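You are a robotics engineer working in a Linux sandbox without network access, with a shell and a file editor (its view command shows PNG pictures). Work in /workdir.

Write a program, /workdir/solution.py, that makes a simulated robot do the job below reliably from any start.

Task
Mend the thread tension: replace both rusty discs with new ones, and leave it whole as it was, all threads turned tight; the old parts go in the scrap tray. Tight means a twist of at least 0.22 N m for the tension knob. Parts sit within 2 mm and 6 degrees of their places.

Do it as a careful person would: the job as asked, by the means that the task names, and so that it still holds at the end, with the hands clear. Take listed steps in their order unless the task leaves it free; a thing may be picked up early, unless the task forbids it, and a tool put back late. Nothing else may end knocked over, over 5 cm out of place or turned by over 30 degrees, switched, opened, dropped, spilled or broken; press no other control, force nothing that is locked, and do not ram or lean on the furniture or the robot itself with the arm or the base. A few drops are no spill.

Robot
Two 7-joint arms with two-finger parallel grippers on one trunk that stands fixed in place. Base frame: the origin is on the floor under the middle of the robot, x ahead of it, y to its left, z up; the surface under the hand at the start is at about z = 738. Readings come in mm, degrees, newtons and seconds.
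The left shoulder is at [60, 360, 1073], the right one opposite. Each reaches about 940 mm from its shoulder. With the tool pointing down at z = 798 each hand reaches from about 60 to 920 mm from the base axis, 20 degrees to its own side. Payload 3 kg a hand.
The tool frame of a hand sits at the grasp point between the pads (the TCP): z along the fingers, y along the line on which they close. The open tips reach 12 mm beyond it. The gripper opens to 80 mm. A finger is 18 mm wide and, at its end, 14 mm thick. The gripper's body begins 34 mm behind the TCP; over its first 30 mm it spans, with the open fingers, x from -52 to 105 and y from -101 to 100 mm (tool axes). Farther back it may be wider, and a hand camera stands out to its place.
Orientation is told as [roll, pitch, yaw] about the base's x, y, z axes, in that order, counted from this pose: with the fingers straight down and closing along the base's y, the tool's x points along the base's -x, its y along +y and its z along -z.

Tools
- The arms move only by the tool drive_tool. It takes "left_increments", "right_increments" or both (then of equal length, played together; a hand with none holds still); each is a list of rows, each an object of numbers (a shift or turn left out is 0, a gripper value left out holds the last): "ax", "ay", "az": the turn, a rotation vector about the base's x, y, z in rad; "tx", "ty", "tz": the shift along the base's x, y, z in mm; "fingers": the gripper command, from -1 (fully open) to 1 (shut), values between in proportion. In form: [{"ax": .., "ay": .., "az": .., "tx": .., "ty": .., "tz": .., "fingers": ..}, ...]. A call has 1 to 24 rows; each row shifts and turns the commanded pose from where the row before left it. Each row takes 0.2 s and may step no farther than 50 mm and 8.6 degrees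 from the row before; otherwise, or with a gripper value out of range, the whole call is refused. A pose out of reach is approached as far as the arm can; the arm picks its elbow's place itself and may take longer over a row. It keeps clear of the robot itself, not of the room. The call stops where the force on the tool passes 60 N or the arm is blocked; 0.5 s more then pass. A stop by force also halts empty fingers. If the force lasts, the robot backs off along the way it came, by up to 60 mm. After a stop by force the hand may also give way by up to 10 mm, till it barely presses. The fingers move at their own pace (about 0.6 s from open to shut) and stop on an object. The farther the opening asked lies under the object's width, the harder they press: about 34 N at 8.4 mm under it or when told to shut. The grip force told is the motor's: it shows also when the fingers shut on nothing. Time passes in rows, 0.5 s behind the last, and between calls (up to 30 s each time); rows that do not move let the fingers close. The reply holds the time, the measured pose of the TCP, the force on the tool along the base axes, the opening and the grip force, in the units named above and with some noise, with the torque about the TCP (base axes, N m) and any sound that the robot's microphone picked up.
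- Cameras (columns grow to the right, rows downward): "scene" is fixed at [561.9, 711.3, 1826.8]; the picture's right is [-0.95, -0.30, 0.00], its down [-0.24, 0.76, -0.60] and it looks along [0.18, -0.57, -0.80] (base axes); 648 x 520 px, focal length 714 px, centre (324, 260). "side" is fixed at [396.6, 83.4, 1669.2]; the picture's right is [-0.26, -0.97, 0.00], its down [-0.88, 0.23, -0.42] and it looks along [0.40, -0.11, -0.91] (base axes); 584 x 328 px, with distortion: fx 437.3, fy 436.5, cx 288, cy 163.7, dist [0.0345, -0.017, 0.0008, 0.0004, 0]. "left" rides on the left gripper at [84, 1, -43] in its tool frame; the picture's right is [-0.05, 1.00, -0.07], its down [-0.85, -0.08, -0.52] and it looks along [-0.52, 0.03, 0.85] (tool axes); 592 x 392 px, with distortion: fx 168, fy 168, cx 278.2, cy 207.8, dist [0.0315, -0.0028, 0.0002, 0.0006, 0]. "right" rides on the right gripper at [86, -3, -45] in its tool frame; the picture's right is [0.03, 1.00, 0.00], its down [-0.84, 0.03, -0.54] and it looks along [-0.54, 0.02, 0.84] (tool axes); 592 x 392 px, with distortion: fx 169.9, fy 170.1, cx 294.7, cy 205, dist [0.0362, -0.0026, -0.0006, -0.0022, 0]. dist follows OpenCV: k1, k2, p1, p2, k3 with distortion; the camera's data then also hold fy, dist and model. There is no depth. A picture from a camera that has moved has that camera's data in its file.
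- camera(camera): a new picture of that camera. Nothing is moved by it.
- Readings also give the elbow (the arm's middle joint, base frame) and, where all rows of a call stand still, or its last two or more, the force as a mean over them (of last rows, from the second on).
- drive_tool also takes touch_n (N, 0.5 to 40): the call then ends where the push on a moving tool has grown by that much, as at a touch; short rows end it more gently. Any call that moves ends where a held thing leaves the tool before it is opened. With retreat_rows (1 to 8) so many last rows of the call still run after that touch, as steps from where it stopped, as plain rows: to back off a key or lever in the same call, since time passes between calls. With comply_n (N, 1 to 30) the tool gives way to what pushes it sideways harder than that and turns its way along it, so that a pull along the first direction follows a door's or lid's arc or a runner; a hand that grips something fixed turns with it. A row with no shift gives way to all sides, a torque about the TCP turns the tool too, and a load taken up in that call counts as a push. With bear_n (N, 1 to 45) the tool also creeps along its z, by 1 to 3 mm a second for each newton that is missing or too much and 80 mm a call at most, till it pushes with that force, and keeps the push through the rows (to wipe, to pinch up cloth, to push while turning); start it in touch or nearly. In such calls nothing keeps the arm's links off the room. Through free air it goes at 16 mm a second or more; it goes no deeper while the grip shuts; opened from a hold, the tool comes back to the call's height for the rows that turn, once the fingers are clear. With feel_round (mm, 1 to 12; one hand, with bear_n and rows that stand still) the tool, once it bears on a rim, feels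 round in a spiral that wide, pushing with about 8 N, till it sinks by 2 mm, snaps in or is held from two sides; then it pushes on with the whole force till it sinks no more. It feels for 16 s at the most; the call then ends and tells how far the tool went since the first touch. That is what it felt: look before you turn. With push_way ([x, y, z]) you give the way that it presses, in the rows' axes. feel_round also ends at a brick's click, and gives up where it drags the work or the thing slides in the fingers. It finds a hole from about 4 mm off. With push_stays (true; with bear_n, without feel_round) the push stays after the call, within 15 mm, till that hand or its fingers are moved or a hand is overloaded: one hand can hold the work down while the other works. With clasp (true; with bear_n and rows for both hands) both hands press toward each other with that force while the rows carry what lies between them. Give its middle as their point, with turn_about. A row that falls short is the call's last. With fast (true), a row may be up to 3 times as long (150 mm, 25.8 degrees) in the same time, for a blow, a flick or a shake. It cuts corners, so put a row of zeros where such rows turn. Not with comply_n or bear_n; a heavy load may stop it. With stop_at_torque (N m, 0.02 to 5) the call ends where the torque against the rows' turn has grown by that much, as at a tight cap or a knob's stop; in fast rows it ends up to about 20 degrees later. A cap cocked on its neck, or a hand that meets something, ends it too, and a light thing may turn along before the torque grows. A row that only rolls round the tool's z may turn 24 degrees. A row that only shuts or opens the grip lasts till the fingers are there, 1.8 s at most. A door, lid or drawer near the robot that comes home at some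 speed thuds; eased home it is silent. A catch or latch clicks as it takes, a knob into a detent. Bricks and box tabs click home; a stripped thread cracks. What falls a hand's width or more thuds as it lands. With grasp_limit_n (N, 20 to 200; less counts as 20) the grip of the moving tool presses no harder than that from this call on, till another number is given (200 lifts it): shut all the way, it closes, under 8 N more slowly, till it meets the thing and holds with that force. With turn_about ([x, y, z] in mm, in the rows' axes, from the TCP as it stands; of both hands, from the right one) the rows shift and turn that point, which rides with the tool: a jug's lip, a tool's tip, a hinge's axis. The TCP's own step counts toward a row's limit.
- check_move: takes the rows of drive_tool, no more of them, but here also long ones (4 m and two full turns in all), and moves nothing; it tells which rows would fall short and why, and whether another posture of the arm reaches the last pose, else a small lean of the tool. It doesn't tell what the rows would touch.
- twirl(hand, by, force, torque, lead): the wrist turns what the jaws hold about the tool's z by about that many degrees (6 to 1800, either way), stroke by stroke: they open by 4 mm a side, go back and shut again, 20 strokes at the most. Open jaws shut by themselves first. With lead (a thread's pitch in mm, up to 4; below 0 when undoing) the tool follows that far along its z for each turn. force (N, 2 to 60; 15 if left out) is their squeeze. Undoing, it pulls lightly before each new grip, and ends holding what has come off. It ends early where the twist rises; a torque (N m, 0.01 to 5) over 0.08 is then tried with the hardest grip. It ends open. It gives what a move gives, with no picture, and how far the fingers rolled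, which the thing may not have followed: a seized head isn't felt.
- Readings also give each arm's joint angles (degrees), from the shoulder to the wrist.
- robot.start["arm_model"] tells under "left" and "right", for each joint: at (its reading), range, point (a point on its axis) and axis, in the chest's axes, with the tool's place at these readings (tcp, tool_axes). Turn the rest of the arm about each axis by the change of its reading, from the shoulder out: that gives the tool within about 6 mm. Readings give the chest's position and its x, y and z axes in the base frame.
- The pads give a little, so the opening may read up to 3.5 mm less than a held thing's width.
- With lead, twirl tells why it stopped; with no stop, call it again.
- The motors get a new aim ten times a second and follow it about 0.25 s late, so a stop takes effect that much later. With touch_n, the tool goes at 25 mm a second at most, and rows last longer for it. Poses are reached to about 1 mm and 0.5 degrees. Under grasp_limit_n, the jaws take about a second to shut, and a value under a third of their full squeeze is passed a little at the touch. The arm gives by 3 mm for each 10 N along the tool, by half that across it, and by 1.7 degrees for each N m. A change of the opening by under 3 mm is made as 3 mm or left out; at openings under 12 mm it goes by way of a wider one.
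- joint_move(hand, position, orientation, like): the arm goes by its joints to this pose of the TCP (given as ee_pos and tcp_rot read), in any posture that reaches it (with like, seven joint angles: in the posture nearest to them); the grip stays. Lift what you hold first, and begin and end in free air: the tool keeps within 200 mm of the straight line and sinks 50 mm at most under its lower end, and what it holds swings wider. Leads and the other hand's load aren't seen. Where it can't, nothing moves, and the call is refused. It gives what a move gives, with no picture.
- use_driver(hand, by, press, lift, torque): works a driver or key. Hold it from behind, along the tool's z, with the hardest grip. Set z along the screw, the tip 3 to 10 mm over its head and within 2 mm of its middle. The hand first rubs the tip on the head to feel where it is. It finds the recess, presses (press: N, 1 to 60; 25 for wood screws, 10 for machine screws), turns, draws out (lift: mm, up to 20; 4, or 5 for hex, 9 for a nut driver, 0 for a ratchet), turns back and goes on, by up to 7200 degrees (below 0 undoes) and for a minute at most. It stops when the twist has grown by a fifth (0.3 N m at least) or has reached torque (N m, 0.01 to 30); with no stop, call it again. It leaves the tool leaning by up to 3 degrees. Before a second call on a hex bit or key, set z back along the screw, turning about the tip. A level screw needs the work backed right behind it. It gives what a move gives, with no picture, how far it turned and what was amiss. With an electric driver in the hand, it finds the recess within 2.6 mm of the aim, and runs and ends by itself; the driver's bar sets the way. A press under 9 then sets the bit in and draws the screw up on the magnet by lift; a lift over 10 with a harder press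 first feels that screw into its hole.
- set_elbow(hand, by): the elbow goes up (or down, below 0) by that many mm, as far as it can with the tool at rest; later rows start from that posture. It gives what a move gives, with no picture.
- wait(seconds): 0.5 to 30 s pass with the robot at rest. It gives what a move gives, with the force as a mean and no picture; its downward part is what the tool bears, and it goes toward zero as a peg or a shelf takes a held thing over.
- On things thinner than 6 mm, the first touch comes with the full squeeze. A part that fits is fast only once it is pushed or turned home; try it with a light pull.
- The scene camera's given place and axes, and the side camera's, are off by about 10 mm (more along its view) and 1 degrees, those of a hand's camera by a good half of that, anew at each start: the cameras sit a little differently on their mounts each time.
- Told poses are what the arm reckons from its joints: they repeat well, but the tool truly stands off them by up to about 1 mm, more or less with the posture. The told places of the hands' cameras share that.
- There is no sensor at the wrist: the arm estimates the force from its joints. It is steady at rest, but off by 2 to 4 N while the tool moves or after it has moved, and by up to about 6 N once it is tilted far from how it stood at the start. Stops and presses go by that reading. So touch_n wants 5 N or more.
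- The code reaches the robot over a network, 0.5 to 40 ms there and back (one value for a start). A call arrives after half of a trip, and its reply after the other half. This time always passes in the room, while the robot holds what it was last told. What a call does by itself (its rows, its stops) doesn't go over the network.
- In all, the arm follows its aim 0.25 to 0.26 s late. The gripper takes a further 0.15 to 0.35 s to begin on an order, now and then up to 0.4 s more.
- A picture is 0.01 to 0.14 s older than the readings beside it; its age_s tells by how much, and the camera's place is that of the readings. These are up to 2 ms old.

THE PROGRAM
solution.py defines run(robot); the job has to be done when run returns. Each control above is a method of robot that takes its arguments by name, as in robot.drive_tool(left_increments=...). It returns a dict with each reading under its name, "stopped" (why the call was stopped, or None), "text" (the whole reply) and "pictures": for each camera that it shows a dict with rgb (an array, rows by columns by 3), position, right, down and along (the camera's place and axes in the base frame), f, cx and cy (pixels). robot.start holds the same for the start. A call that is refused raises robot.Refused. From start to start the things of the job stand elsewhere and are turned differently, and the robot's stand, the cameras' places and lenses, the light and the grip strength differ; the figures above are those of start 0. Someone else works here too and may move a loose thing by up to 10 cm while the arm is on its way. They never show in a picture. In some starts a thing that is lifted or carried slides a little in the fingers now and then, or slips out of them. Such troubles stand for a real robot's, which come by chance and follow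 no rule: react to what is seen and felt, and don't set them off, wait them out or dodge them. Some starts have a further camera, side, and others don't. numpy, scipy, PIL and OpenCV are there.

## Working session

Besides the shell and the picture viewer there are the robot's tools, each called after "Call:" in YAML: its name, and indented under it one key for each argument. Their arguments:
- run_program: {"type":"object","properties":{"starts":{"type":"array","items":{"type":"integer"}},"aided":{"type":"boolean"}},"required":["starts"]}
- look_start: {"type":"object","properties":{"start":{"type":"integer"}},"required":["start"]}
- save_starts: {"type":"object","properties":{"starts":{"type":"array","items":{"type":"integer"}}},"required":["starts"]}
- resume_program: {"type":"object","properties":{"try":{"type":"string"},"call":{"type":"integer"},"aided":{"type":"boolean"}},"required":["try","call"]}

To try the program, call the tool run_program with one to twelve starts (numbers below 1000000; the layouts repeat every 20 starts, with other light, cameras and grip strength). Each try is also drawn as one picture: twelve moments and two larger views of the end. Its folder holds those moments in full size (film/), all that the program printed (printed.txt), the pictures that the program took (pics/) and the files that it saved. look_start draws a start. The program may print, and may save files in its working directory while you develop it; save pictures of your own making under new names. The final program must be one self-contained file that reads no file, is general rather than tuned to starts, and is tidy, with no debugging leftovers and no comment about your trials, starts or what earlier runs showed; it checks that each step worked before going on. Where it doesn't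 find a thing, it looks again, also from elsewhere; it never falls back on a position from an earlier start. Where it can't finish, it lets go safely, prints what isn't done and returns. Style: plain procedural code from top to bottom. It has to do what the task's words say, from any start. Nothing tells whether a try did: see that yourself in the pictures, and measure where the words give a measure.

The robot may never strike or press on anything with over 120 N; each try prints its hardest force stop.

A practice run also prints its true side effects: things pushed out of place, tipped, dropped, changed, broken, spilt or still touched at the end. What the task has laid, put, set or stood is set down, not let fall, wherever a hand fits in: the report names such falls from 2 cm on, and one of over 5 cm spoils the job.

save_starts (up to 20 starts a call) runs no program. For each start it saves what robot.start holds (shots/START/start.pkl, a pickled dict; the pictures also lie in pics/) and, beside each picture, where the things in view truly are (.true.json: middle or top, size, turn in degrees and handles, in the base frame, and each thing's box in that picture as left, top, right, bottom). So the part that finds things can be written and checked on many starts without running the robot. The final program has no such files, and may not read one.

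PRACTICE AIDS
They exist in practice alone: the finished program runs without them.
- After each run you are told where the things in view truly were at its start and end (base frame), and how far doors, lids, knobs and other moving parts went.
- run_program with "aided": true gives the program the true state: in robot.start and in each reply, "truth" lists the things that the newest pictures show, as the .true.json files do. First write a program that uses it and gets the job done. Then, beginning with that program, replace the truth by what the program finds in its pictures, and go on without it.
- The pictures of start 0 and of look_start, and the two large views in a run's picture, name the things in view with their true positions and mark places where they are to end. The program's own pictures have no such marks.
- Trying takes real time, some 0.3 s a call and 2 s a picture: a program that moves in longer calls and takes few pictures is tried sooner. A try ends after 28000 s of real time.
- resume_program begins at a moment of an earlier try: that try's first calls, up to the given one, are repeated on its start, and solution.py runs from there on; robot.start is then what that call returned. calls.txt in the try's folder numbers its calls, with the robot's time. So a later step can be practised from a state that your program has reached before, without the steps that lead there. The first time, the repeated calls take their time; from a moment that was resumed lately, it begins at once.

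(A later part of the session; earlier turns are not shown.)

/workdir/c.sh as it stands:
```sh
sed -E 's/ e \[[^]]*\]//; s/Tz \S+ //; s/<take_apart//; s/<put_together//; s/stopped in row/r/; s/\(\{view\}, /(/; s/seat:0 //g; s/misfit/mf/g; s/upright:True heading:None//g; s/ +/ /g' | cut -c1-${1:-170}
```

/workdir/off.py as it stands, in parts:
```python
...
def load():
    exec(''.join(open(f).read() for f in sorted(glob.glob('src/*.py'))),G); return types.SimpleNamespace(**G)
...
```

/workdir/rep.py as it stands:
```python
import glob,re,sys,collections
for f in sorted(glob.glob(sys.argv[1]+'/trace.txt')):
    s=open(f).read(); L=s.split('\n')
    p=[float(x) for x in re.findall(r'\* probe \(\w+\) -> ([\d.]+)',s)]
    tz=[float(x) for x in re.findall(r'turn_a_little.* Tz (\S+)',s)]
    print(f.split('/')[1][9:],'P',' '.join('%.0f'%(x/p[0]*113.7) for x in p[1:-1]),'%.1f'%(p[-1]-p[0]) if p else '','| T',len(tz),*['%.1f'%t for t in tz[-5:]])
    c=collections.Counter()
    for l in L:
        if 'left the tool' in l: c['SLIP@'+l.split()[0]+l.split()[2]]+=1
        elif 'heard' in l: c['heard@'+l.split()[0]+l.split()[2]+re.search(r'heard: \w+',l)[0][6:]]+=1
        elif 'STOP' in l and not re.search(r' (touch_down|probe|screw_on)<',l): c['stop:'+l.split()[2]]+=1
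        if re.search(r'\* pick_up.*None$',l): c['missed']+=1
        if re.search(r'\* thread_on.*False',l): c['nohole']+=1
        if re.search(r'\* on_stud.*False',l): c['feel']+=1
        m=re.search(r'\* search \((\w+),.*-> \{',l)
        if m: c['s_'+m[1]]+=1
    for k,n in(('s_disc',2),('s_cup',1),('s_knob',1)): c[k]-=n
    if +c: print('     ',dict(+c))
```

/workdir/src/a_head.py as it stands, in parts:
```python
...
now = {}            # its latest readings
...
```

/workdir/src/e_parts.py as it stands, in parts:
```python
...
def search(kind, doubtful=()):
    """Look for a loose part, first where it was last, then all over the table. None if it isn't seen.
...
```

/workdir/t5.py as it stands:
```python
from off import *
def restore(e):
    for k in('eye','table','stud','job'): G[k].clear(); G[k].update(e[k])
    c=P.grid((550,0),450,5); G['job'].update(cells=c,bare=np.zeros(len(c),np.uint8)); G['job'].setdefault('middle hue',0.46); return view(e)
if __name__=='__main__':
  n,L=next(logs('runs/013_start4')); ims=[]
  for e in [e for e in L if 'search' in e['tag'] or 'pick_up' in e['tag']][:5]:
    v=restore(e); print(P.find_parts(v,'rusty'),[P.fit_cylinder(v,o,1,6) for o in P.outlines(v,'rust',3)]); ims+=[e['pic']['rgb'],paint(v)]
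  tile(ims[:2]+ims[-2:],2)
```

```bash
cd /workdir && grep -E 'tighten|turn_a_little|screw_on' runs/022_start65/trace.txt | tail -90 | awk '{print $1,$3,$0}' | sed -E 's/^(\S+) (\S+) .*\] (\[[^]]*\]) F (\[[^]]*\]) Tz (\S+) g (\S+).*/\1 \2 \3 Tz \5 g \6/' | sed 's/<put_together//; s/<screw_on//' | cut -c1-90 | tail -76
```

```text
593.5 turn_a_little<tighten [0.2, 0.1, 54.0] Tz -0.08 g 27.6
594.6 turn_a_little<tighten [0.3, 0.0, 49.9] Tz -0.11 g 27.6
595.7 turn_a_little<tighten [0.3, 0.0, 45.8] Tz -0.13 g 27.6
596.8 turn_a_little<tighten [0.3, 0.0, 41.8] Tz 0.1 g 27.6
597.9 turn_a_little<tighten [0.3, 0.0, 37.9] Tz 0.14 g 27.6
599.0 turn_a_little<tighten [0.3, 0.0, 34.0] Tz -0.05 g 27.6
600.1 turn_a_little<tighten [0.3, 0.1, 29.9] Tz -0.04 g 27.6
601.2 turn_a_little<tighten [0.3, 0.0, 25.8] Tz -0.17 g 27.6
602.3 turn_a_little<tighten [0.4, 0.0, 22.1] Tz 0.03 g 27.6
603.4 turn_a_little<tighten [0.3, 0.0, 17.9] Tz 0.02 g 27.6
604.5 turn_a_little<tighten [0.3, 0.1, 14.1] Tz 0.02 g 27.6
605.6 turn_a_little<tighten [0.4, 0.1, 9.9] Tz -0.13 g 27.6
606.7 turn_a_little<tighten [0.3, 0.1, 5.8] Tz 0.02 g 27.6
607.8 turn_a_little<tighten [0.3, 0.1, 2.1] Tz 0.07 g 27.6
608.9 turn_a_little<tighten [0.4, -0.1, -2.1] Tz 0.03 g 27.6
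610.0 turn_a_little<tighten [0.3, 0.1, -6.0] Tz 0.02 g 27.6
611.1 turn_a_little<tighten [0.3, 0.1, -10.1] Tz -0.07 g 27.6
612.3 turn_a_little<tighten [0.3, 0.2, -13.9] Tz -0.2 g 27.6
613.4 turn_a_little<tighten [0.3, 0.2, -17.8] Tz -0.06 g 27.6
614.5 turn_a_little<tighten [0.3, 0.3, -22.0] Tz 0.03 g 27.6
615.6 turn_a_little<tighten [0.3, 0.0, -26.1] Tz 0.01 g 27.6
616.7 turn_a_little<tighten [0.3, 0.0, -30.2] Tz 0.01 g 27.6
616.7 tighten 616.7 * tighten (right) -> False
618.2 set_fingers [-0.2, -0.1, -30.2] Tz 0.05 g 39.6
618.9 screw_on [-0.2, -0.1, -30.2] Tz 0.05 g 39.6
620.6 screw_on [-0.2, 0.2, 90.1] Tz 0.08 g 39.6
622.3 set_fingers [0.3, 0.1, 90.1] Tz -0.05 g 27.6
623.0 screw_on [0.3, 0.1, 90.1] Tz -0.07 g 27.6
627.1 screw_on [0.3, 0.0, -90.3] Tz 0.04 g 27.6
629.0 set_fingers [0.3, 0.0, -90.5] Tz 0.05 g 39.6
629.7 screw_on [0.3, 0.0, -90.0] Tz 0.0 g 39.6
632.0 screw_on [-0.2, -0.2, 90.4] Tz 0.01 g 39.6
632.8 settle [0.2, 0.0, 89.7] Tz -0.23 g 39.6
634.2 set_fingers [0.2, 0.0, 89.7] Tz -0.28 g 27.6
635.0 screw_on [0.2, 0.0, 89.7] Tz -0.24 g 27.6
636.2 screw_on [0.1, 0.0, 68.3] Tz -0.27 g 27.6
637.5 set_fingers [0.1, 0.0, 68.8] Tz 0.01 g 39.6
638.2 screw_on [0.1, 0.0, 68.8] Tz 0.02 g 39.6
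639.1 screw_on [0.0, 0.1, 90.5] Tz -0.22 g 39.6
639.9 settle [0.1, 0.1, 90.2] Tz 0.01 g 39.6
640.6 settle [0.0, 0.1, 90.2] Tz 0.01 g 39.6
641.7 turn_a_little<tighten [0.0, 0.1, 86.1] Tz 0.03 g 39.6
642.8 turn_a_little<tighten [0.1, 0.1, 82.0] Tz 0.13 g 39.6
643.9 turn_a_little<tighten [0.1, 0.1, 78.0] Tz -0.2 g 39.6
645.0 turn_a_little<tighten [0.1, 0.1, 74.0] Tz -0.07 g 39.6
646.1 turn_a_little<tighten [0.1, 0.1, 69.9] Tz 0.08 g 39.6
647.2 turn_a_little<tighten [0.1, 0.1, 65.8] Tz -0.05 g 39.6
648.5 set_fingers<tighten [0.2, 0.1, 65.9] Tz -0.08 g 27.4
649.6 turn_a_little<tighten [0.1, 0.1, 62.4] Tz 0.01 g 27.4
650.7 turn_a_little<tighten [0.1, 0.1, 58.5] Tz 0.1 g 27.4
651.8 turn_a_little<tighten [0.1, 0.0, 54.4] Tz -0.06 g 27.4
652.9 turn_a_little<tighten [0.1, 0.0, 50.5] Tz 0.25 g 27.4
654.0 turn_a_little<tighten [0.0, 0.0, 46.5] Tz 0.22 g 27.4
655.1 turn_a_little<tighten [0.0, 0.0, 42.7] Tz 0.17 g 27.4
656.2 turn_a_little<tighten [0.0, 0.0, 38.8] Tz 0.48 g 27.6
657.3 turn_a_little<tighten [0.0, 0.0, 34.7] Tz 0.28 g 27.6
658.4 turn_a_little<tighten [0.0, 0.0, 30.8] Tz 0.51 g 27.6
659.5 turn_a_little<tighten [0.0, 0.0, 27.0] Tz 0.45 g 27.6
660.6 turn_a_little<tighten [0.0, 0.0, 22.8] Tz 0.48 g 27.6
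661.8 turn_a_little<tighten [0.0, 0.0, 18.9] Tz 0.5 g 27.8
662.9 turn_a_little<tighten [0.0, 0.0, 14.3] Tz 0.31 g 28.1
664.0 turn_a_little<tighten [0.0, 0.0, 10.5] Tz 0.24 g 28.1
665.1 turn_a_little<tighten [0.0, 0.0, 6.2] Tz 0.19 g 27.8
666.2 turn_a_little<tighten [0.0, 0.0, 2.2] Tz 0.05 g 27.6
667.3 turn_a_little<tighten [0.0, -0.1, -1.8] Tz 0.09 g 27.6
668.4 turn_a_little<tighten [0.0, -0.1, -5.3] Tz 0.18 g 27.6
669.5 turn_a_little<tighten [0.0, -0.1, -9.2] Tz 0.26 g 27.6
670.6 turn_a_little<tighten [0.0, -0.1, -13.3] Tz 0.49 g 27.8
671.7 turn_a_little<tighten [0.0, -0.1, -17.4] Tz 0.37 g 28.1
672.8 turn_a_little<tighten [0.0, -0.1, -21.6] Tz 0.31 g 28.1
673.9 turn_a_little<tighten [0.0, -0.2, -25.9] Tz 0.18 g 27.8
675.0 turn_a_little<tighten [0.0, -0.2, -30.0] Tz -0.01 g 27.6
675.0 tighten 675.0 * tighten (right) -> True
676.5 set_fingers<let_go [0.0, -0.2, -30.0] Tz -0.05 g 39.6
677.6 let_go [0.0, -0.2, -30.0] Tz -0.19 g 39.6
677.6 screw_on 677.6 * screw_on (right) -> True
```

Call:
run_program:
  starts: [69,70,71,72,73,74,75,76,77,78,79,80]

```text
start 69: the program ran to its end; ended at 734 s after 461 calls; force stops 0; side effects: none; picture: runs/023_start69/film.png
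truly, at the start (base frame, mm): tension disc middle [654.0, 55.0, 761.0], turned 68.0 degrees; tension disc middle [628.0, -9.0, 761.0], turned 82.0 degrees; spring cup middle [714.0, 165.0, 810.0], turned -78.0 degrees; tension spring middle [714.0, 165.0, 823.0], turned -78.0 degrees; tension knob middle [714.0, 165.0, 847.0], turned -36.0 degrees; rusty disc middle [714.0, 165.0, 800.0], turned -78.0 degrees; rusty disc middle [714.0, 165.0, 804.0], turned -78.0 degrees; scrap tray top [600.0, 322.0, 743.0], turned -104.0 degrees; peg board middle [641.0, 23.0, 753.0], turned -111.0 degrees; scrap tray middle [600.0, 322.0, 751.0], turned -104.0 degrees
truly, at the end (base frame, mm): tension disc middle [715.0, 165.0, 804.0], turned 68.0 degrees; tension disc middle [715.0, 164.0, 800.0], turned 82.0 degrees; spring cup middle [715.0, 165.0, 810.0], turned -78.0 degrees; tension spring middle [715.0, 165.0, 822.0], turned -78.0 degrees; tension knob middle [714.0, 165.0, 846.0], turned -120.0 degrees; rusty disc middle [605.0, 322.0, 745.0], turned -78.0 degrees; rusty disc middle [605.0, 322.0, 749.0], turned -77.0 degrees; scrap tray top [600.0, 322.0, 743.0], turned -104.0 degrees; scrap tray middle [600.0, 322.0, 751.0], turned -104.0 degrees

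start 70: the program ran to its end; ended at 674 s after 414 calls; force stops 0; side effects: none; picture: runs/023_start70/film.png
truly, at the start (base frame, mm): tension disc middle [824.0, -113.0, 771.0], turned -81.0 degrees; tension disc middle [826.0, -181.0, 771.0], turned -97.0 degrees; spring cup middle [748.0, 55.0, 821.0], turned -79.0 degrees; tension spring middle [748.0, 55.0, 833.0], turned -79.0 degrees; tension knob middle [748.0, 55.0, 858.0], turned 55.0 degrees; rusty disc middle [748.0, 55.0, 810.0], turned -79.0 degrees; rusty disc middle [748.0, 55.0, 814.0], turned -79.0 degrees; scrap tray top [654.0, 241.0, 753.0], turned -65.0 degrees; scrap tray middle [654.0, 241.0, 762.0], turned -65.0 degrees; peg board middle [825.0, -147.0, 763.0], turned -89.0 degrees
truly, at the end (base frame, mm): tension disc middle [748.0, 55.0, 810.0], turned -82.0 degrees; tension disc middle [748.0, 55.0, 814.0], turned -98.0 degrees; spring cup middle [748.0, 56.0, 821.0], turned -79.0 degrees; tension spring middle [748.0, 55.0, 833.0], turned -80.0 degrees; tension knob middle [748.0, 55.0, 857.0], turned -112.0 degrees; rusty disc middle [659.0, 241.0, 755.0], turned -80.0 degrees; rusty disc middle [659.0, 241.0, 759.0], turned -80.0 degrees; scrap tray top [655.0, 240.0, 753.0], turned -65.0 degrees; scrap tray middle [655.0, 240.0, 762.0], turned -65.0 degrees

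start 71: the program ran to its end; ended at 733 s after 437 calls; force stops 0; side effects: none; picture: runs/023_start71/film.png
truly, at the start (base frame, mm): tension disc middle [792.0, -107.0, 761.0], turned 67.0 degrees; tension disc middle [773.0, -179.0, 761.0], turned 73.0 degrees; spring cup middle [783.0, 101.0, 814.0], turned -86.0 degrees; tension spring middle [783.0, 101.0, 828.0], turned -86.0 degrees; tension knob middle [783.0, 101.0, 854.0], turned -86.0 degrees; rusty disc middle [783.0, 101.0, 803.0], turned -86.0 degrees; rusty disc middle [783.0, 101.0, 807.0], turned -86.0 degrees; scrap tray top [652.0, 355.0, 741.0], turned -81.0 degrees; peg board middle [783.0, -143.0, 752.0], turned -105.0 degrees; scrap tray middle [652.0, 355.0, 749.0], turned -81.0 degrees
truly, at the end (base frame, mm): tension disc middle [783.0, 101.0, 803.0], turned 68.0 degrees; tension disc middle [783.0, 101.0, 807.0], turned 73.0 degrees; spring cup middle [783.0, 100.0, 814.0], turned -85.0 degrees; tension spring middle [783.0, 100.0, 828.0], turned -86.0 degrees; tension knob middle [783.0, 101.0, 854.0], turned -128.0 degrees; rusty disc middle [657.0, 357.0, 743.0], turned -85.0 degrees; rusty disc middle [657.0, 357.0, 747.0], turned -85.0 degrees; scrap tray top [653.0, 356.0, 741.0], turned -81.0 degrees; scrap tray middle [653.0, 356.0, 749.0], turned -81.0 degrees

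start 72: the program ran to its end; ended at 674 s after 422 calls; force stops 0; side effects: none; picture: runs/023_start72/film.png
truly, at the start (base frame, mm): tension disc middle [582.0, -275.0, 756.0], turned -78.0 degrees; tension disc middle [610.0, -338.0, 756.0], turned 131.0 degrees; spring cup middle [659.0, -77.0, 805.0], turned -94.0 degrees; tension spring middle [659.0, -77.0, 817.0], turned -94.0 degrees; tension knob middle [659.0, -77.0, 842.0], turned -48.0 degrees; rusty disc middle [659.0, -77.0, 795.0], turned -94.0 degrees; rusty disc middle [659.0, -77.0, 799.0], turned -94.0 degrees; scrap tray top [610.0, 115.0, 738.0], turned -132.0 degrees; scrap tray middle [610.0, 115.0, 746.0], turned -132.0 degrees; leaflet middle [833.0, -22.0, 864.0], turned -93.0 degrees; peg board middle [596.0, -307.0, 748.0], turned -66.0 degrees
truly, at the end (base frame, mm): tension disc middle [659.0, -76.0, 795.0], turned -81.0 degrees; tension disc middle [659.0, -76.0, 799.0], turned 129.0 degrees; spring cup middle [659.0, -76.0, 805.0], turned -95.0 degrees; tension spring middle [659.0, -77.0, 817.0], turned -94.0 degrees; tension knob middle [659.0, -77.0, 841.0], turned 170.0 degrees; rusty disc middle [614.0, 116.0, 740.0], turned -95.0 degrees; rusty disc middle [615.0, 116.0, 744.0], turned -95.0 degrees; scrap tray top [611.0, 116.0, 738.0], turned -132.0 degrees; peg board middle [596.0, -306.0, 748.0], turned -67.0 degrees

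start 73: the program ran to its end; ended at 712 s after 444 calls; force stops 0; side effects: none; picture: runs/023_start73/film.png
truly, at the start (base frame, mm): tension disc middle [770.0, -170.0, 759.0], turned -79.0 degrees; tension disc middle [762.0, -237.0, 759.0], turned -99.0 degrees; spring cup middle [767.0, -58.0, 808.0], turned -92.0 degrees; tension spring middle [767.0, -58.0, 821.0], turned -92.0 degrees; tension knob middle [767.0, -58.0, 844.0], turned -92.0 degrees; rusty disc middle [767.0, -58.0, 798.0], turned -92.0 degrees; rusty disc middle [767.0, -58.0, 802.0], turned -92.0 degrees; scrap tray top [655.0, 173.0, 742.0], turned -65.0 degrees; scrap tray middle [655.0, 173.0, 750.0], turned -65.0 degrees
truly, at the end (base frame, mm): tension disc middle [767.0, -58.0, 798.0], turned -81.0 degrees; tension disc middle [768.0, -58.0, 802.0], turned -99.0 degrees; spring cup middle [768.0, -58.0, 808.0], turned -92.0 degrees; tension spring middle [768.0, -58.0, 821.0], turned -86.0 degrees; tension knob middle [767.0, -58.0, 844.0], turned -105.0 degrees; rusty disc middle [656.0, 171.0, 744.0], turned -92.0 degrees; rusty disc middle [656.0, 171.0, 747.0], turned -92.0 degrees; scrap tray top [655.0, 173.0, 742.0], turned -65.0 degrees

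start 74: the program ran to its end; ended at 740 s after 448 calls; force stops 0; side effects: none; picture: runs/023_start74/film.png
truly, at the start (base frame, mm): tension disc middle [590.0, -239.0, 761.0], turned -129.0 degrees; tension disc middle [556.0, -301.0, 761.0], turned 86.0 degrees; spring cup middle [616.0, 23.0, 813.0], turned -89.0 degrees; tension spring middle [616.0, 23.0, 825.0], turned -89.0 degrees; tension knob middle [616.0, 23.0, 852.0], turned 58.0 degrees; rusty disc middle [616.0, 23.0, 802.0], turned -89.0 degrees; rusty disc middle [616.0, 23.0, 806.0], turned -89.0 degrees; scrap tray top [481.0, 229.0, 742.0], turned -58.0 degrees; peg board middle [573.0, -270.0, 753.0], turned -118.0 degrees; scrap tray middle [481.0, 229.0, 751.0], turned -58.0 degrees; leaflet middle [821.0, -75.0, 881.0], turned -81.0 degrees
truly, at the end (base frame, mm): tension disc middle [616.0, 22.0, 802.0], turned -129.0 degrees; tension disc middle [616.0, 22.0, 806.0], turned 84.0 degrees; spring cup middle [616.0, 22.0, 812.0], turned -89.0 degrees; tension spring middle [616.0, 22.0, 825.0], turned -90.0 degrees; tension knob middle [616.0, 23.0, 850.0], turned 169.0 degrees; rusty disc middle [485.0, 229.0, 745.0], turned -89.0 degrees; rusty disc middle [485.0, 229.0, 749.0], turned -90.0 degrees; scrap tray top [481.0, 229.0, 742.0], turned -58.0 degrees; scrap tray middle [481.0, 229.0, 751.0], turned -58.0 degrees; peg board middle [573.0, -269.0, 753.0], turned -118.0 degrees

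start 75: the program ran to its end; ended at 675 s after 420 calls; force stops 0; side effects: none; picture: runs/023_start75/film.png
truly, at the start (base frame, mm): tension disc middle [719.0, -237.0, 770.0], turned -79.0 degrees; tension disc middle [735.0, -299.0, 770.0], turned 94.0 degrees; spring cup middle [637.0, -71.0, 817.0], turned -87.0 degrees; tension spring middle [637.0, -71.0, 828.0], turned -87.0 degrees; tension knob middle [637.0, -71.0, 852.0], turned 59.0 degrees; rusty disc middle [637.0, -71.0, 807.0], turned -87.0 degrees; rusty disc middle [637.0, -71.0, 811.0], turned -87.0 degrees; scrap tray top [549.0, 189.0, 753.0], turned -122.0 degrees; peg board middle [727.0, -268.0, 763.0], turned -76.0 degrees; scrap tray middle [549.0, 189.0, 762.0], turned -122.0 degrees
truly, at the end (base frame, mm): tension disc middle [638.0, -71.0, 811.0], turned -82.0 degrees; tension disc middle [638.0, -71.0, 807.0], turned 95.0 degrees; spring cup middle [638.0, -71.0, 817.0], turned -87.0 degrees; tension spring middle [638.0, -71.0, 828.0], turned -87.0 degrees; tension knob middle [637.0, -71.0, 851.0], turned -78.0 degrees; rusty disc middle [552.0, 187.0, 755.0], turned -86.0 degrees; rusty disc middle [552.0, 187.0, 759.0], turned -86.0 degrees; scrap tray top [549.0, 189.0, 753.0], turned -122.0 degrees; scrap tray middle [549.0, 189.0, 762.0], turned -122.0 degrees

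start 76: the program ran to its end; ended at 88 s after 61 calls; force stops 0; side effects: none; picture: runs/023_start76/film.png
truly, at the start (base frame, mm): tension disc middle [636.0, -126.0, 765.0], turned -87.0 degrees; tension disc middle [665.0, -189.0, 765.0], turned 127.0 degrees; spring cup middle [756.0, 4.0, 816.0], turned -100.0 degrees; tension spring middle [756.0, 4.0, 828.0], turned -100.0 degrees; tension knob middle [756.0, 4.0, 852.0], turned -100.0 degrees; rusty disc middle [756.0, 4.0, 805.0], turned -100.0 degrees; rusty disc middle [756.0, 4.0, 809.0], turned -100.0 degrees; scrap tray top [748.0, 223.0, 747.0], turned -70.0 degrees; scrap tray middle [748.0, 223.0, 756.0], turned -70.0 degrees; peg board middle [650.0, -158.0, 758.0], turned -65.0 degrees; leaflet middle [985.0, 97.0, 872.0], turned -94.0 degrees
truly, at the end (base frame, mm): tension disc middle [636.0, -126.0, 765.0], turned -87.0 degrees; tension disc middle [665.0, -189.0, 765.0], turned 127.0 degrees; spring cup middle [756.0, 4.0, 816.0], turned -100.0 degrees; tension spring middle [756.0, 4.0, 828.0], turned -100.0 degrees; tension knob middle [756.0, 4.0, 852.0], turned -100.0 degrees; rusty disc middle [756.0, 4.0, 805.0], turned -100.0 degrees; rusty disc middle [756.0, 4.0, 809.0], turned -100.0 degrees; scrap tray top [748.0, 223.0, 747.0], turned -70.0 degrees
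Stopped: the right hand could not be calibrated
Not done: the rusty discs are not off the stud.
Not done: the rusty discs are not both in the scrap tray.
Not done: the tension is not whole and tight with two new discs.

start 77: the program ran to its end; ended at 711 s after 439 calls; force stops 1, the hardest at 84 N; side effects: none; picture: runs/023_start77/film.png
truly, at the start (base frame, mm): tension disc middle [674.0, -162.0, 761.0], turned 63.0 degrees; tension disc middle [633.0, -222.0, 761.0], turned 82.0 degrees; spring cup middle [672.0, -31.0, 814.0], turned -97.0 degrees; tension spring middle [672.0, -31.0, 827.0], turned -97.0 degrees; tension knob middle [672.0, -31.0, 853.0], turned -50.0 degrees; rusty disc middle [672.0, -31.0, 803.0], turned -97.0 degrees; rusty disc middle [672.0, -31.0, 807.0], turned -97.0 degrees; scrap tray top [753.0, 173.0, 742.0], turned -46.0 degrees; peg board middle [654.0, -192.0, 752.0], turned -124.0 degrees; scrap tray middle [753.0, 173.0, 750.0], turned -46.0 degrees
truly, at the end (base frame, mm): tension disc middle [672.0, -30.0, 807.0], turned 63.0 degrees; tension disc middle [672.0, -30.0, 803.0], turned 82.0 degrees; spring cup middle [672.0, -30.0, 813.0], turned -97.0 degrees; tension spring middle [672.0, -30.0, 826.0], turned -97.0 degrees; tension knob middle [672.0, -31.0, 852.0], turned -108.0 degrees; rusty disc middle [749.0, 173.0, 744.0], turned -97.0 degrees; rusty disc middle [755.0, 173.0, 748.0], turned -96.0 degrees; scrap tray top [753.0, 173.0, 742.0], turned -46.0 degrees

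start 78: the program ran to its end; ended at 87 s after 61 calls; force stops 0; side effects: none; picture: runs/023_start78/film.png
truly, at the start (base frame, mm): tension disc middle [582.0, -224.0, 756.0], turned -52.0 degrees; tension disc middle [613.0, -292.0, 756.0], turned 96.0 degrees; spring cup middle [674.0, -67.0, 810.0], turned -84.0 degrees; tension spring middle [674.0, -67.0, 823.0], turned -84.0 degrees; tension knob middle [674.0, -67.0, 851.0], turned -146.0 degrees; rusty disc middle [674.0, -67.0, 798.0], turned -84.0 degrees; rusty disc middle [674.0, -67.0, 803.0], turned -84.0 degrees; scrap tray top [634.0, 147.0, 736.0], turned -104.0 degrees; peg board middle [598.0, -258.0, 747.0], turned -65.0 degrees; scrap tray middle [634.0, 147.0, 744.0], turned -104.0 degrees
truly, at the end (base frame, mm): tension disc middle [582.0, -224.0, 756.0], turned -52.0 degrees; tension disc middle [613.0, -292.0, 756.0], turned 96.0 degrees; spring cup middle [674.0, -67.0, 810.0], turned -84.0 degrees; tension spring middle [674.0, -67.0, 823.0], turned -84.0 degrees; tension knob middle [674.0, -67.0, 851.0], turned -146.0 degrees; rusty disc middle [674.0, -67.0, 798.0], turned -84.0 degrees; rusty disc middle [674.0, -67.0, 803.0], turned -84.0 degrees; scrap tray top [634.0, 147.0, 736.0], turned -104.0 degrees; peg board middle [598.0, -258.0, 747.0], turned -65.0 degrees
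Stopped: the right hand could not be calibrated
Not done: the rusty discs are not off the stud.
Not done: the rusty discs are not both in the scrap tray.
Not done: the tension is not whole and tight with two new discs.

start 79: the program ran to its end; ended at 696 s after 428 calls; force stops 0; side effects: none; picture: runs/023_start79/film.png
truly, at the start (base frame, mm): tension disc middle [667.0, -298.0, 762.0], turned -106.0 degrees; tension disc middle [651.0, -363.0, 762.0], turned 72.0 degrees; spring cup middle [775.0, -122.0, 810.0], turned -90.0 degrees; tension spring middle [775.0, -122.0, 822.0], turned -90.0 degrees; tension knob middle [775.0, -122.0, 847.0], turned -123.0 degrees; rusty disc middle [775.0, -122.0, 800.0], turned -90.0 degrees; rusty disc middle [775.0, -122.0, 804.0], turned -90.0 degrees; scrap tray top [742.0, 125.0, 745.0], turned -104.0 degrees; peg board middle [659.0, -330.0, 754.0], turned -104.0 degrees; scrap tray middle [742.0, 125.0, 753.0], turned -104.0 degrees; leaflet middle [1007.0, -11.0, 883.0], turned -86.0 degrees
truly, at the end (base frame, mm): tension disc middle [775.0, -122.0, 800.0], turned -107.0 degrees; tension disc middle [775.0, -122.0, 804.0], turned 72.0 degrees; spring cup middle [775.0, -122.0, 810.0], turned -91.0 degrees; tension spring middle [775.0, -122.0, 822.0], turned -91.0 degrees; tension knob middle [775.0, -122.0, 846.0], turned -90.0 degrees; rusty disc middle [738.0, 120.0, 747.0], turned -65.0 degrees; rusty disc middle [738.0, 120.0, 751.0], turned -65.0 degrees; scrap tray top [742.0, 126.0, 745.0], turned -104.0 degrees; peg board middle [659.0, -330.0, 754.0], turned -104.0 degrees

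start 80: the program ran to its end; ended at 711 s after 430 calls; force stops 0; side effects: none; picture: runs/023_start80/film.png
truly, at the start (base frame, mm): tension disc middle [782.0, -177.0, 759.0], turned -93.0 degrees; tension disc middle [790.0, -243.0, 759.0], turned 113.0 degrees; spring cup middle [770.0, 15.0, 806.0], turned -103.0 degrees; tension spring middle [770.0, 15.0, 818.0], turned -103.0 degrees; tension knob middle [770.0, 15.0, 841.0], turned 68.0 degrees; rusty disc middle [770.0, 15.0, 796.0], turned -103.0 degrees; rusty disc middle [770.0, 15.0, 800.0], turned -103.0 degrees; scrap tray top [761.0, 198.0, 742.0], turned -133.0 degrees; scrap tray middle [761.0, 198.0, 750.0], turned -133.0 degrees; peg board middle [786.0, -210.0, 751.0], turned -83.0 degrees
truly, at the end (base frame, mm): tension disc middle [771.0, 14.0, 800.0], turned -95.0 degrees; tension disc middle [771.0, 14.0, 796.0], turned 110.0 degrees; spring cup middle [770.0, 14.0, 806.0], turned -103.0 degrees; tension spring middle [770.0, 14.0, 818.0], turned -104.0 degrees; tension knob middle [770.0, 15.0, 841.0], turned -96.0 degrees; rusty disc middle [765.0, 198.0, 744.0], turned -101.0 degrees; rusty disc middle [766.0, 198.0, 747.0], turned -101.0 degrees; scrap tray top [761.0, 198.0, 742.0], turned -133.0 degrees; ratchet strap middle [389.0, -793.0, 753.0], turned -103.0 degrees
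```

```bash
cd /workdir; python rep.py 'runs/023*'; grep -H . runs/023*/printed.txt
```

```text
69 P 91 63 56 60 63 91 119 -0.9 | T 42 0.6 0.6 0.3 0.8 0.9
      {'stop:fit<put_together': 1}
70 P 91 63 56 59 63 91 117 -1.3 | T 20 0.4 0.6 0.7 0.2 0.8
71 P 92 64 56 60 64 92 119 0.2 | T 14 0.6 0.6 0.8 0.7 0.9
72 P 91 63 56 60 63 91 118 -1.1 | T 14 0.2 0.1 0.5 0.5 0.5
      {'stop:fit<put_together': 1}
73 P 91 63 56 60 63 91 119 -0.2 | T 16 0.5 0.5 0.5 0.7 0.7
      {'feel': 3, 'stop:thread_on<fit<put_together': 3, 'stop:fit<put_together': 1}
74 P 91 63 55 59 63 91 119 -1.4 | T 15 0.4 0.4 0.6 0.4 0.7
      {'stop:fit<put_together': 2}
75 P 91 63 56 60 63 91 118 -1.1 | T 30 0.3 0.2 0.4 -0.1 0.0
      {'stop:fit<put_together': 2, 'feel': 1, 'stop:thread_on<fit<put_together': 1}
76 P   | T 0
77 P 91 63 56 60 63 91 118 -1.1 | T 13 -0.1 -0.4 0.6 0.3 0.7
      {'s_rusty': 1, 'stop:set_fingers<screw_on<put_together': 1}
78 P   | T 0
79 P 91 63 56 60 63 91 119 -0.7 | T 12 0.3 0.5 0.1 0.7 0.7
      {'stop:fit<put_together': 1}
80 P 91 63 56 60 63 92 118 -0.4 | T 21 0.2 0.4 0.8 0.6 0.8
      {'stop:fit<put_together': 2}
runs/023_start76/printed.txt:Stopped: the right hand could not be calibrated
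runs/023_start76/printed.txt:Not done: the rusty discs are not off the stud.
runs/023_start76/printed.txt:Not done: the rusty discs are not both in the scrap tray.
runs/023_start76/printed.txt:Not done: the tension is not whole and tight with two new discs.
runs/023_start78/printed.txt:Stopped: the right hand could not be calibrated
runs/023_start78/printed.txt:Not done: the rusty discs are not off the stud.
runs/023_start78/printed.txt:Not done: the rusty discs are not both in the scrap tray.
runs/023_start78/printed.txt:Not done: the tension is not whole and tight with two new discs.
```

```bash
cd /workdir && grep -E 'calibrate|pad_rays|free_spot' runs/023_start76/trace.txt | tail -22 | sh c.sh 150; echo; grep -B14 -A6 'STOP.*' runs/023_start77/trace.txt | grep -B14 -A6 'set_fingers<screw_on.*STOP' | sh c.sh 190; python - <<'EOF'
import pickle,cv2,numpy as np
ims=[]
for s in (76,78):
    L=pickle.load(open(f'runs/023_start{s}/log.pkl','rb'))
    P=[e for e in L if 'pad_rays' in e['tag'] and e['h']=='right'][:2]
    ims.append(np.hstack([e['pic']['rgb'] for e in P]))
    print({k:v for k,v in P[0]['pic'].items() if k!='rgb'},P[0]['pic']['rgb'].shape)
w=max(i.shape[1] for i in ims)
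cv2.imwrite('/tmp/a.png',np.vstack([np.pad(i,((0,0),(0,w-i.shape[1]),(0,0))) for i in ims])[...,::-1])
EOF
```

```text
56.6 r travel<calibrate 6 [434.9 -40.5 156.8] [0.0, -0.1, 0.1] F [0.2, -0.7, 0.1] g 24.2
57.8 r calibrate 3 [435.4 -40.1 45.2] [0.0, -0.1, 0.2] F [0.2, 1.0, -0.1] g 24.2
62.1 r touch_down<calibrate 24 [436. -40.3 12. ] [0.0, -0.1, 0.1] F [-0.1, -0.4, 1.3] g 24.2 STOP r 19 (right hand): the force on the tool changed by 
62.8 r touch_down<calibrate 1 [434.8 -40.1 18.4] [0.0, -0.1, 0.2] F [-0.8, -0.5, 0.8] g 24.2
64.6 r touch_down<calibrate 20 [435. -40.5 12. ] [0.0, -0.1, 0.1] F [-0.1, -0.2, 1.5] g 24.2 STOP r 6 (right hand): the force on the tool changed by a
65.3 r calibrate 1 [434.7 -40.6 23.7] [0.0, -0.1, 0.2] F [-1.0, 0.5, 0.8] g 24.2
66.4 r set_fingers<calibrate 3 [434.9 -40.4 23.7] [0.0, -0.1, 0.2] F [-1.1, 0.6, 0.7] g 24.2
66.4 # pic 8 right pad_rays<calibrate
68.5 r set_fingers<calibrate 3 [434.9 -40.4 23.7] [0.0, -0.1, 0.2] F [-1.1, 0.5, 0.6] g 75.9
68.5 # pic 9 right pad_rays<calibrate
68.5 * free_spot ((420, -260), 110) -> [ 420. -260.]
69.9 r travel<calibrate 4 [435.2 -40.8 156.5] [0.1, -0.1, 0.1] F [0.1, -0.6, 1.2] g 75.9
72.3 r travel<calibrate 9 [ 420.5 -259.7 156.8] [0.0, 0.1, -0.2] F [0.3, -0.5, -0.9] g 23.8
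73.4 r calibrate 3 [ 420.6 -260. 45. ] [-0.1, 0.2, -0.2] F [-0.4, 0.7, 1.0] g 23.8
77.8 r touch_down<calibrate 24 [ 420.6 -259.5 11.8] [0.0, 0.1, -0.2] F [-0.5, 0.5, -0.2] g 23.8 STOP r 19 (right hand): the force on the tool changed 
78.6 r touch_down<calibrate 1 [ 420.3 -260.1 18.8] [0.0, 0.1, -0.2] F [0.2, 0.4, -0.7] g 23.8
80.3 r touch_down<calibrate 20 [ 420.6 -259.8 11.9] [0.0, 0.1, -0.2] F [0.8, -0.3, 0.1] g 23.8 STOP r 6 (right hand): the force on the tool changed by
81.1 r calibrate 1 [ 420.2 -260.4 23.5] [0.0, 0.1, -0.2] F [-0.9, -0.9, 0.5] g 23.8
82.2 r set_fingers<calibrate 3 [ 420.3 -260.5 23.4] [0.0, 0.1, -0.2] F [-0.9, -0.7, 0.7] g 23.8
82.2 # pic 10 right pad_rays<calibrate
84.2 r set_fingers<calibrate 3 [ 420.3 -260.4 23.4] [0.0, 0.1, -0.2] F [-0.9, -0.7, 0.7] g 75.7
84.2 # pic 11 right pad_rays<calibrate

545.5 r screw_on 1 [672.1 -29.9 117.3] [0.0, -0.2, 90.0] F [-0.3, -0.2, 4.3] g 31.2
551.2 r screw_on 18 [672.1 -30.7 116.7] [0.1, -0.1, -90.4] F [-1.8, -1.9, 3.9] g 31.2
552.9 r set_fingers<screw_on 3 [671.8 -30.9 116.9] [0.1, -0.1, -90.5] F [0.9, 0.6, 0.0] g 43.2
553.6 r screw_on 1 [672.4 -29.8 117.9] [0.1, -0.1, -90.0] F [0.6, 0.3, 0.9] g 43.2
555.9 r screw_on 9 [672. -30. 117.8] [0.2, 0.0, 90.2] F [-0.5, -0.2, 0.7] g 43.2
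557.4 r set_fingers<screw_on 3 [672. -30. 117.8] [0.2, -0.1, 90.1] F [-0.5, 0.2, 1.3] g 31.0
558.1 r screw_on 1 [672. -30. 117.8] [0.2, -0.1, 90.1] F [-0.6, -0.1, 3.5] g 31.0
562.2 r screw_on 18 [671.8 -30.4 117.3] [0.2, 0.0, -90.3] F [-8.2, 0.2, 8.1] g 31.0
564.2 r set_fingers<screw_on 3 [677.3 -30.4 117.2] [0.4, 0.0, -90.6] F [17.2, 5.5, -2.1] g 41.8
564.9 r screw_on 1 [677.3 -30.4 117.1] [0.1, 0.1, -90.3] F [17.6, 4.4, -4.6] g 41.8
567.2 r screw_on 9 [666.5 -30.1 117.6] [-0.2, 0.0, 90.0] F [-15.7, -2.9, 4.1] g 42.0
567.9 r settle<screw_on 1 [667. -30. 117.7] [0.2, 0.0, 90.0] F [-30.6, -6.5, 9.2] g 40.8
568.6 r settle<screw_on 1 [667.5 -30. 117.6] [0.2, -0.1, 90.1] F [-43.6, -10.3, 12.3] g 39.8
569.3 r settle<screw_on 1 [668.2 -30.1 117.6] [-0.1, 0.0, 90.3] F [-55.3, -13.1, 14.8] g 39.0
570.3 r set_fingers<screw_on 3 [673.4 -29.5 120.7] [0.0, 0.0, 90.1] F [-0.6, 0.6, 1.0] g 36.2 STOP r 1 (right hand): the force on the tool passed its limit 
571.8 r set_fingers<screw_on 3 [672.1 -29.4 120.8] [0.3, 0.1, 90.1] F [-10.8, -1.6, 6.7] g 30.5
572.5 r screw_on 1 [672. -29.4 120.8] [0.3, 0.1, 90.1] F [-10.4, -1.7, 8.7] g 30.5
577.8 r screw_on 18 [672. -31.2 120.2] [0.0, -0.2, -90.0] F [-12.9, -7.0, 7.7] g 30.5
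580.1 r set_fingers<screw_on 3 [672. -31.2 120.2] [0.0, -0.1, -90.1] F [-0.8, -0.3, 0.1] g 42.5
580.8 r screw_on 1 [675.5 -30. 120.4] [0.0, -0.1, -90.1] F [-0.7, -0.2, 0.2] g 42.5
583.1 r screw_on 9 [675.2 -29.5 120.6] [-0.1, -0.3, 90.3] F [-0.1, 0.3, 0.6] g 42.5
{'position': array([ 330.2, -153.7,  812. ]), 'right': array([-0.0428,  0.9973, -0.0583]), 'down': array([0.8607, 0.0665, 0.5047]), 'along': array([ 0.5073, -0.0286, -0.8613]), 'f': 263.2, 'cx': 302.7, 'cy': 196.8, 'fy': 263.7, 'dist': array([-0.0037, -0.0202, -0.0001,  0.0014,  0.    ]), 'model': 'radial', 'age_s': 0.034} (392, 592, 3)
{'position': array([ 335.5, -157.7,  796.4]), 'right': array([ 0.0396,  0.9991, -0.0157]), 'down': array([ 0.7793, -0.0211,  0.6264]), 'along': array([ 0.6255, -0.037 , -0.7793]), 'f': 165.1, 'cx': 283.6, 'cy': 195.6, 'fy': 165.0, 'dist': array([ 0.0111,  0.0058, -0.0016,  0.0021,  0.    ]), 'model': 'radial', 'age_s': 0.045} (392, 592, 3)
```

View /tmp/a.png

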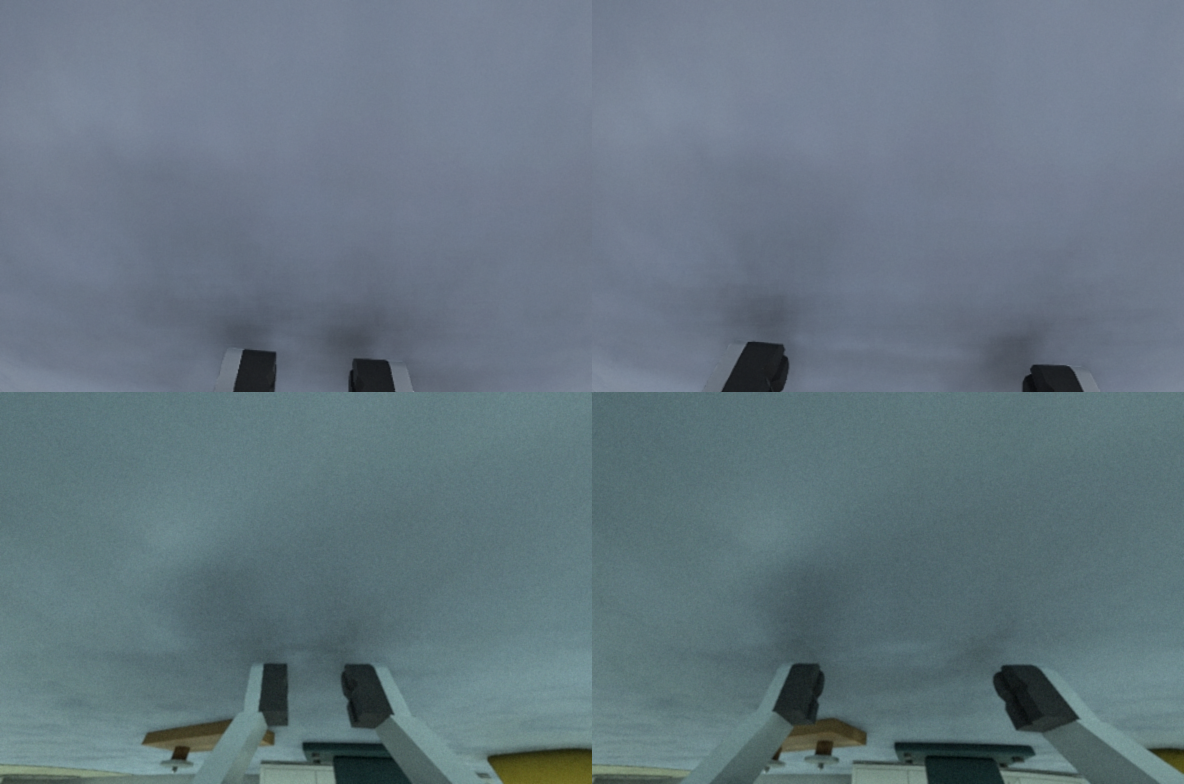

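```bash
cd /workdir && python - <<'EOF'
import glob,re
n=0
for f in sorted(glob.glob('runs/0[12]*/trace.txt')):
    prev=None
    for l in open(f):
        m=re.search(r'^(\S+)\s+\w (\S+) .* F \[(\S+), (\S+), (\S+)\] Tz (\S+) g (\S+)',l)
        if not m: continue
        F=[float(m[i]) for i in (3,4,5)]; g=float(m[7])
        if m[2].startswith('set_fingers') and prev and g>prev+3:
            n+=1
            if max(map(abs,F))>8: print(f.split('/')[1],m[1],m[2],F,prev,g)
        elif m[2].startswith('settle') and max(map(abs,F))>8: print(f.split('/')[1],m[1],m[2],F,prev,g)
        prev=g
print(n)
EOF
grep -n -E '^ *[0-9]+.*(562\.2|564\.2)' runs/023_start77/calls.txt | cut -c1-150; cat t8.py | head -40
```

```text
015_start20 490.3 set_fingers<screw_on [-22.3, 8.0, 8.3] 28.1 38.0
023_start77 564.2 set_fingers<screw_on<put_together [17.2, 5.5, -2.1] 31.0 41.8
023_start77 567.9 settle<screw_on<put_together [-30.6, -6.5, 9.2] 42.0 40.8
023_start77 568.6 settle<screw_on<put_together [-43.6, -10.3, 12.3] 40.8 39.8
023_start77 569.3 settle<screw_on<put_together [-55.3, -13.1, 14.8] 39.8 39.0
2107
347:347 562.2 s drive_tool
348:348 564.2 s drive_tool
from t5 import *
ims=[]; D=[]
for pat in sys.argv[1:]:
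 for n,L in logs(pat):
  for h in P.HANDS:
    S=[];I=[]
    for e in L:
        if e['tag'].startswith('pad_rays') and e['h']==h:
            v=restore(e); S+=P.pad_rays(h); told=(e['pic']['position']-P.position(h))@P.orientation(h)
            I+=[e['pic']['rgb'][190:],((v["light"] < -0.5) & ~v["green"] & ~v["brown"])[190:]*255]
    if len(S)!=4: print(n,h,len(S),len(I)); ims+=I[:4]
    if len(S)<4: continue
    S=S[-4:]; A=[np.eye(3)-np.outer(r,r) for _,r in S]; c=np.linalg.solve(sum(A),sum(a@p for a,(p,_) in zip(A,S)))
    res=max(np.linalg.norm(a@(p-c)) for a,(p,_) in zip(A,S)); D.append([*c,*(c-told),res])
    if res>0.8: print(n,h,c,c-told,res); ims+=I[:4]
D=np.array(D); print(np.percentile(D,[0,5,50,95,100],axis=0))
if ims: tile(ims[:12],2)
```

Call:
save_starts:
  starts: [1000,1001,1002,1003,1004,1005,1006,1007,1008,1009,1010,1011,1012,1013,1014,1015,1016,1017,1018,1019]

```text
shots/1000: start.pkl, pics/000_scene.true.json, pics/000_right.true.json, pics/000_left.true.json, pics/000_side.true.json
shots/1001: start.pkl, pics/000_scene.true.json, pics/000_right.true.json, pics/000_left.true.json, pics/000_side.true.json
shots/1002: start.pkl, pics/000_scene.true.json, pics/000_right.true.json, pics/000_left.true.json, pics/000_side.true.json
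shots/1003: start.pkl, pics/000_scene.true.json, pics/000_right.true.json, pics/000_left.true.json, pics/000_side.true.json
shots/1004: start.pkl, pics/000_scene.true.json, pics/000_right.true.json, pics/000_left.true.json, pics/000_side.true.json
shots/1005: start.pkl, pics/000_scene.true.json, pics/000_right.true.json, pics/000_left.true.json, pics/000_side.true.json
shots/1006: start.pkl, pics/000_scene.true.json, pics/000_right.true.json, pics/000_left.true.json, pics/000_side.true.json
shots/1007: start.pkl, pics/000_scene.true.json, pics/000_right.true.json, pics/000_left.true.json, pics/000_side.true.json
shots/1008: start.pkl, pics/000_scene.true.json, pics/000_right.true.json, pics/000_left.true.json, pics/000_side.true.json
shots/1009: start.pkl, pics/000_scene.true.json, pics/000_right.true.json, pics/000_left.true.json, pics/000_side.true.json
shots/1010: start.pkl, pics/000_scene.true.json, pics/000_right.true.json, pics/000_left.true.json, pics/000_side.true.json
shots/1011: start.pkl, pics/000_scene.true.json, pics/000_right.true.json, pics/000_left.true.json, pics/000_side.true.json
shots/1012: start.pkl, pics/000_scene.true.json, pics/000_right.true.json, pics/000_left.true.json, pics/000_side.true.json
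shots/1013: start.pkl, pics/000_scene.true.json, pics/000_right.true.json, pics/000_left.true.json, pics/000_side.true.json
shots/1014: start.pkl, pics/000_scene.true.json, pics/000_right.true.json, pics/000_left.true.json, pics/000_side.true.json
shots/1015: start.pkl, pics/000_scene.true.json, pics/000_right.true.json, pics/000_left.true.json, pics/000_side.true.json
shots/1016: start.pkl, pics/000_scene.true.json, pics/000_right.true.json, pics/000_left.true.json, pics/000_side.true.json
shots/1017: start.pkl, pics/000_scene.true.json, pics/000_right.true.json, pics/000_left.true.json, pics/000_side.true.json
shots/1018: start.pkl, pics/000_scene.true.json, pics/000_right.true.json, pics/000_left.true.json, pics/000_side.true.json
shots/1019: start.pkl, pics/000_scene.true.json, pics/000_right.true.json, pics/000_left.true.json, pics/000_side.true.json
```

```bash
cd /workdir && cat > cams.py <<'EOF'
import pickle,glob,numpy as np,cv2
from scipy.spatial.transform import Rotation as R
np.set_printoptions(precision=1,suppress=True,linewidth=200)
C={}
def add(s,h,pic,now):
    O=R.from_euler('xyz',now[h+'_tcp_rot'],degrees=True).as_matrix()@np.diag([-1.,1,-1])
    ax=np.array([pic['right'],pic['down'],pic['along']])@O; p=(pic['position']-np.array(now[h+'_ee_pos']))@O
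    C[s,h]=dict(p=p,ax=ax,f=pic['f'],cy=pic['cy'],cx=pic['cx'],sh=pic['rgb'].shape,dist=pic.get('dist',np.zeros(5)))
for f in glob.glob('shots/*/start.pkl'):
    d=pickle.load(open(f,'rb'))
    for h in('left','right'): add(int(f.split('/')[1]),h,d['pictures'][h],d)
for f in glob.glob('runs/01[5-9]*/log.pkl')+glob.glob('runs/02*/log.pkl'):
    s=int(f.split('/')[1].split('start')[1].split('_')[0])
    if (s,'left') in C: continue
    for e in pickle.load(open(f,'rb')): add(s,e['h'],e['pic'],e['now'])
pickle.dump(C,open('cams.pkl','wb'))
D=[]
for k,c in C.items():
    def px(P):
        l=(np.array(P,float)-c['p'])@c['ax'].T
        return cv2.projectPoints(l.reshape(1,3),np.zeros(3),np.zeros(3),np.array([[c['f'],0,c['cx']],[0,c['f'],c['cy']],[0,0,1.]]),np.array(c['dist'],float))[0][0,0]
    tip=max(px((9,s*40,12))[1] for s in(-1,1)); heel=max(px((9,s*40,-12))[1] for s in(-1,1))
    D.append([k[0],k[1]=='right',*c['p'],c['f'],*c['sh'][:2],np.degrees(np.arcsin(-c['ax'][2,0])),2*np.degrees(np.arctan(c['sh'][0]/2/c['f'])),c['sh'][0]-tip,c['sh'][0]-heel])
D=np.array(D); print(len(D)); print(np.percentile(D,[0,5,25,50,75,95,100],axis=0)); print(D[np.argsort(D[:,-1])][:14])
EOF
python cams.py
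```

```text
202
[[   0.     0.    80.6   -7.4  -47.1  153.6  392.   592.    29.    72.2   65.9  -16.3]
 [   5.     0.    82.    -6.2  -46.7  162.2  392.   592.    29.3   78.4   85.6   13. ]
 [  25.     0.    84.9   -4.4  -45.2  178.3  392.   592.    31.2   85.7  104.7   37.4]
 [  50.     0.5   87.6   -1.4  -43.4  195.   392.   592.    33.6   90.3  116.5   54.8]
 [  75.     1.    89.9    2.3  -41.8  211.4  392.   592.    36.1   95.4  128.7   71.4]
 [1014.     1.    93.4    5.3  -40.4  240.5  392.   592.    38.5  100.8  144.    91.1]
 [1019.     1.    94.6    6.4  -34.1  268.9  392.   592.    39.2  103.8  160.   110.3]]
[[  76.     1.    89.5   -3.9  -44.4  263.2  392.   592.    30.6   73.3   65.9  -16.3]
 [  42.     0.    84.    -5.1  -38.4  227.1  392.   592.    31.6   81.6   74.6   -9.2]
 [   3.     0.    89.6    0.1  -43.7  242.4  392.   592.    30.    77.9   68.4   -7.1]
 [  28.     0.    81.9   -6.2  -39.6  222.4  392.   592.    29.9   82.8   77.2   -3.8]
 [1000.     1.    88.2    1.1  -42.3  229.3  392.   592.    29.    81.    76.8   -0.6]
 [  20.     1.    85.4   -4.6  -37.9  188.5  392.   592.    29.3   92.2   76.6    0.5]
 [1010.     0.    84.3    4.9  -40.8  245.   392.   592.    33.3   77.3   85.5    4.6]
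 [  28.     1.    89.1   -6.6  -43.8  201.2  392.   592.    29.8   88.5   79.4    5.5]
 [1013.     0.    94.1    4.4  -46.2  232.4  392.   592.    30.    80.3   78.6    5.6]
 [1017.     1.    90.1   -3.6  -45.4  225.6  392.   592.    30.8   82.    80.3   10. ]
 [1014.     0.    90.3   -3.1  -40.9  229.3  392.   592.    33.1   81.    87.4   13. ]
 [  60.     0.    85.6    3.5  -45.2  239.9  392.   592.    30.    78.5   88.2   13.2]
 [  68.     0.    90.    -5.3  -44.8  188.7  392.   592.    29.2   92.2   87.9   15. ]
 [  19.     1.    89.9   -2.3  -42.2  230.2  392.   592.    32.    80.8   90.9   15.4]]
```

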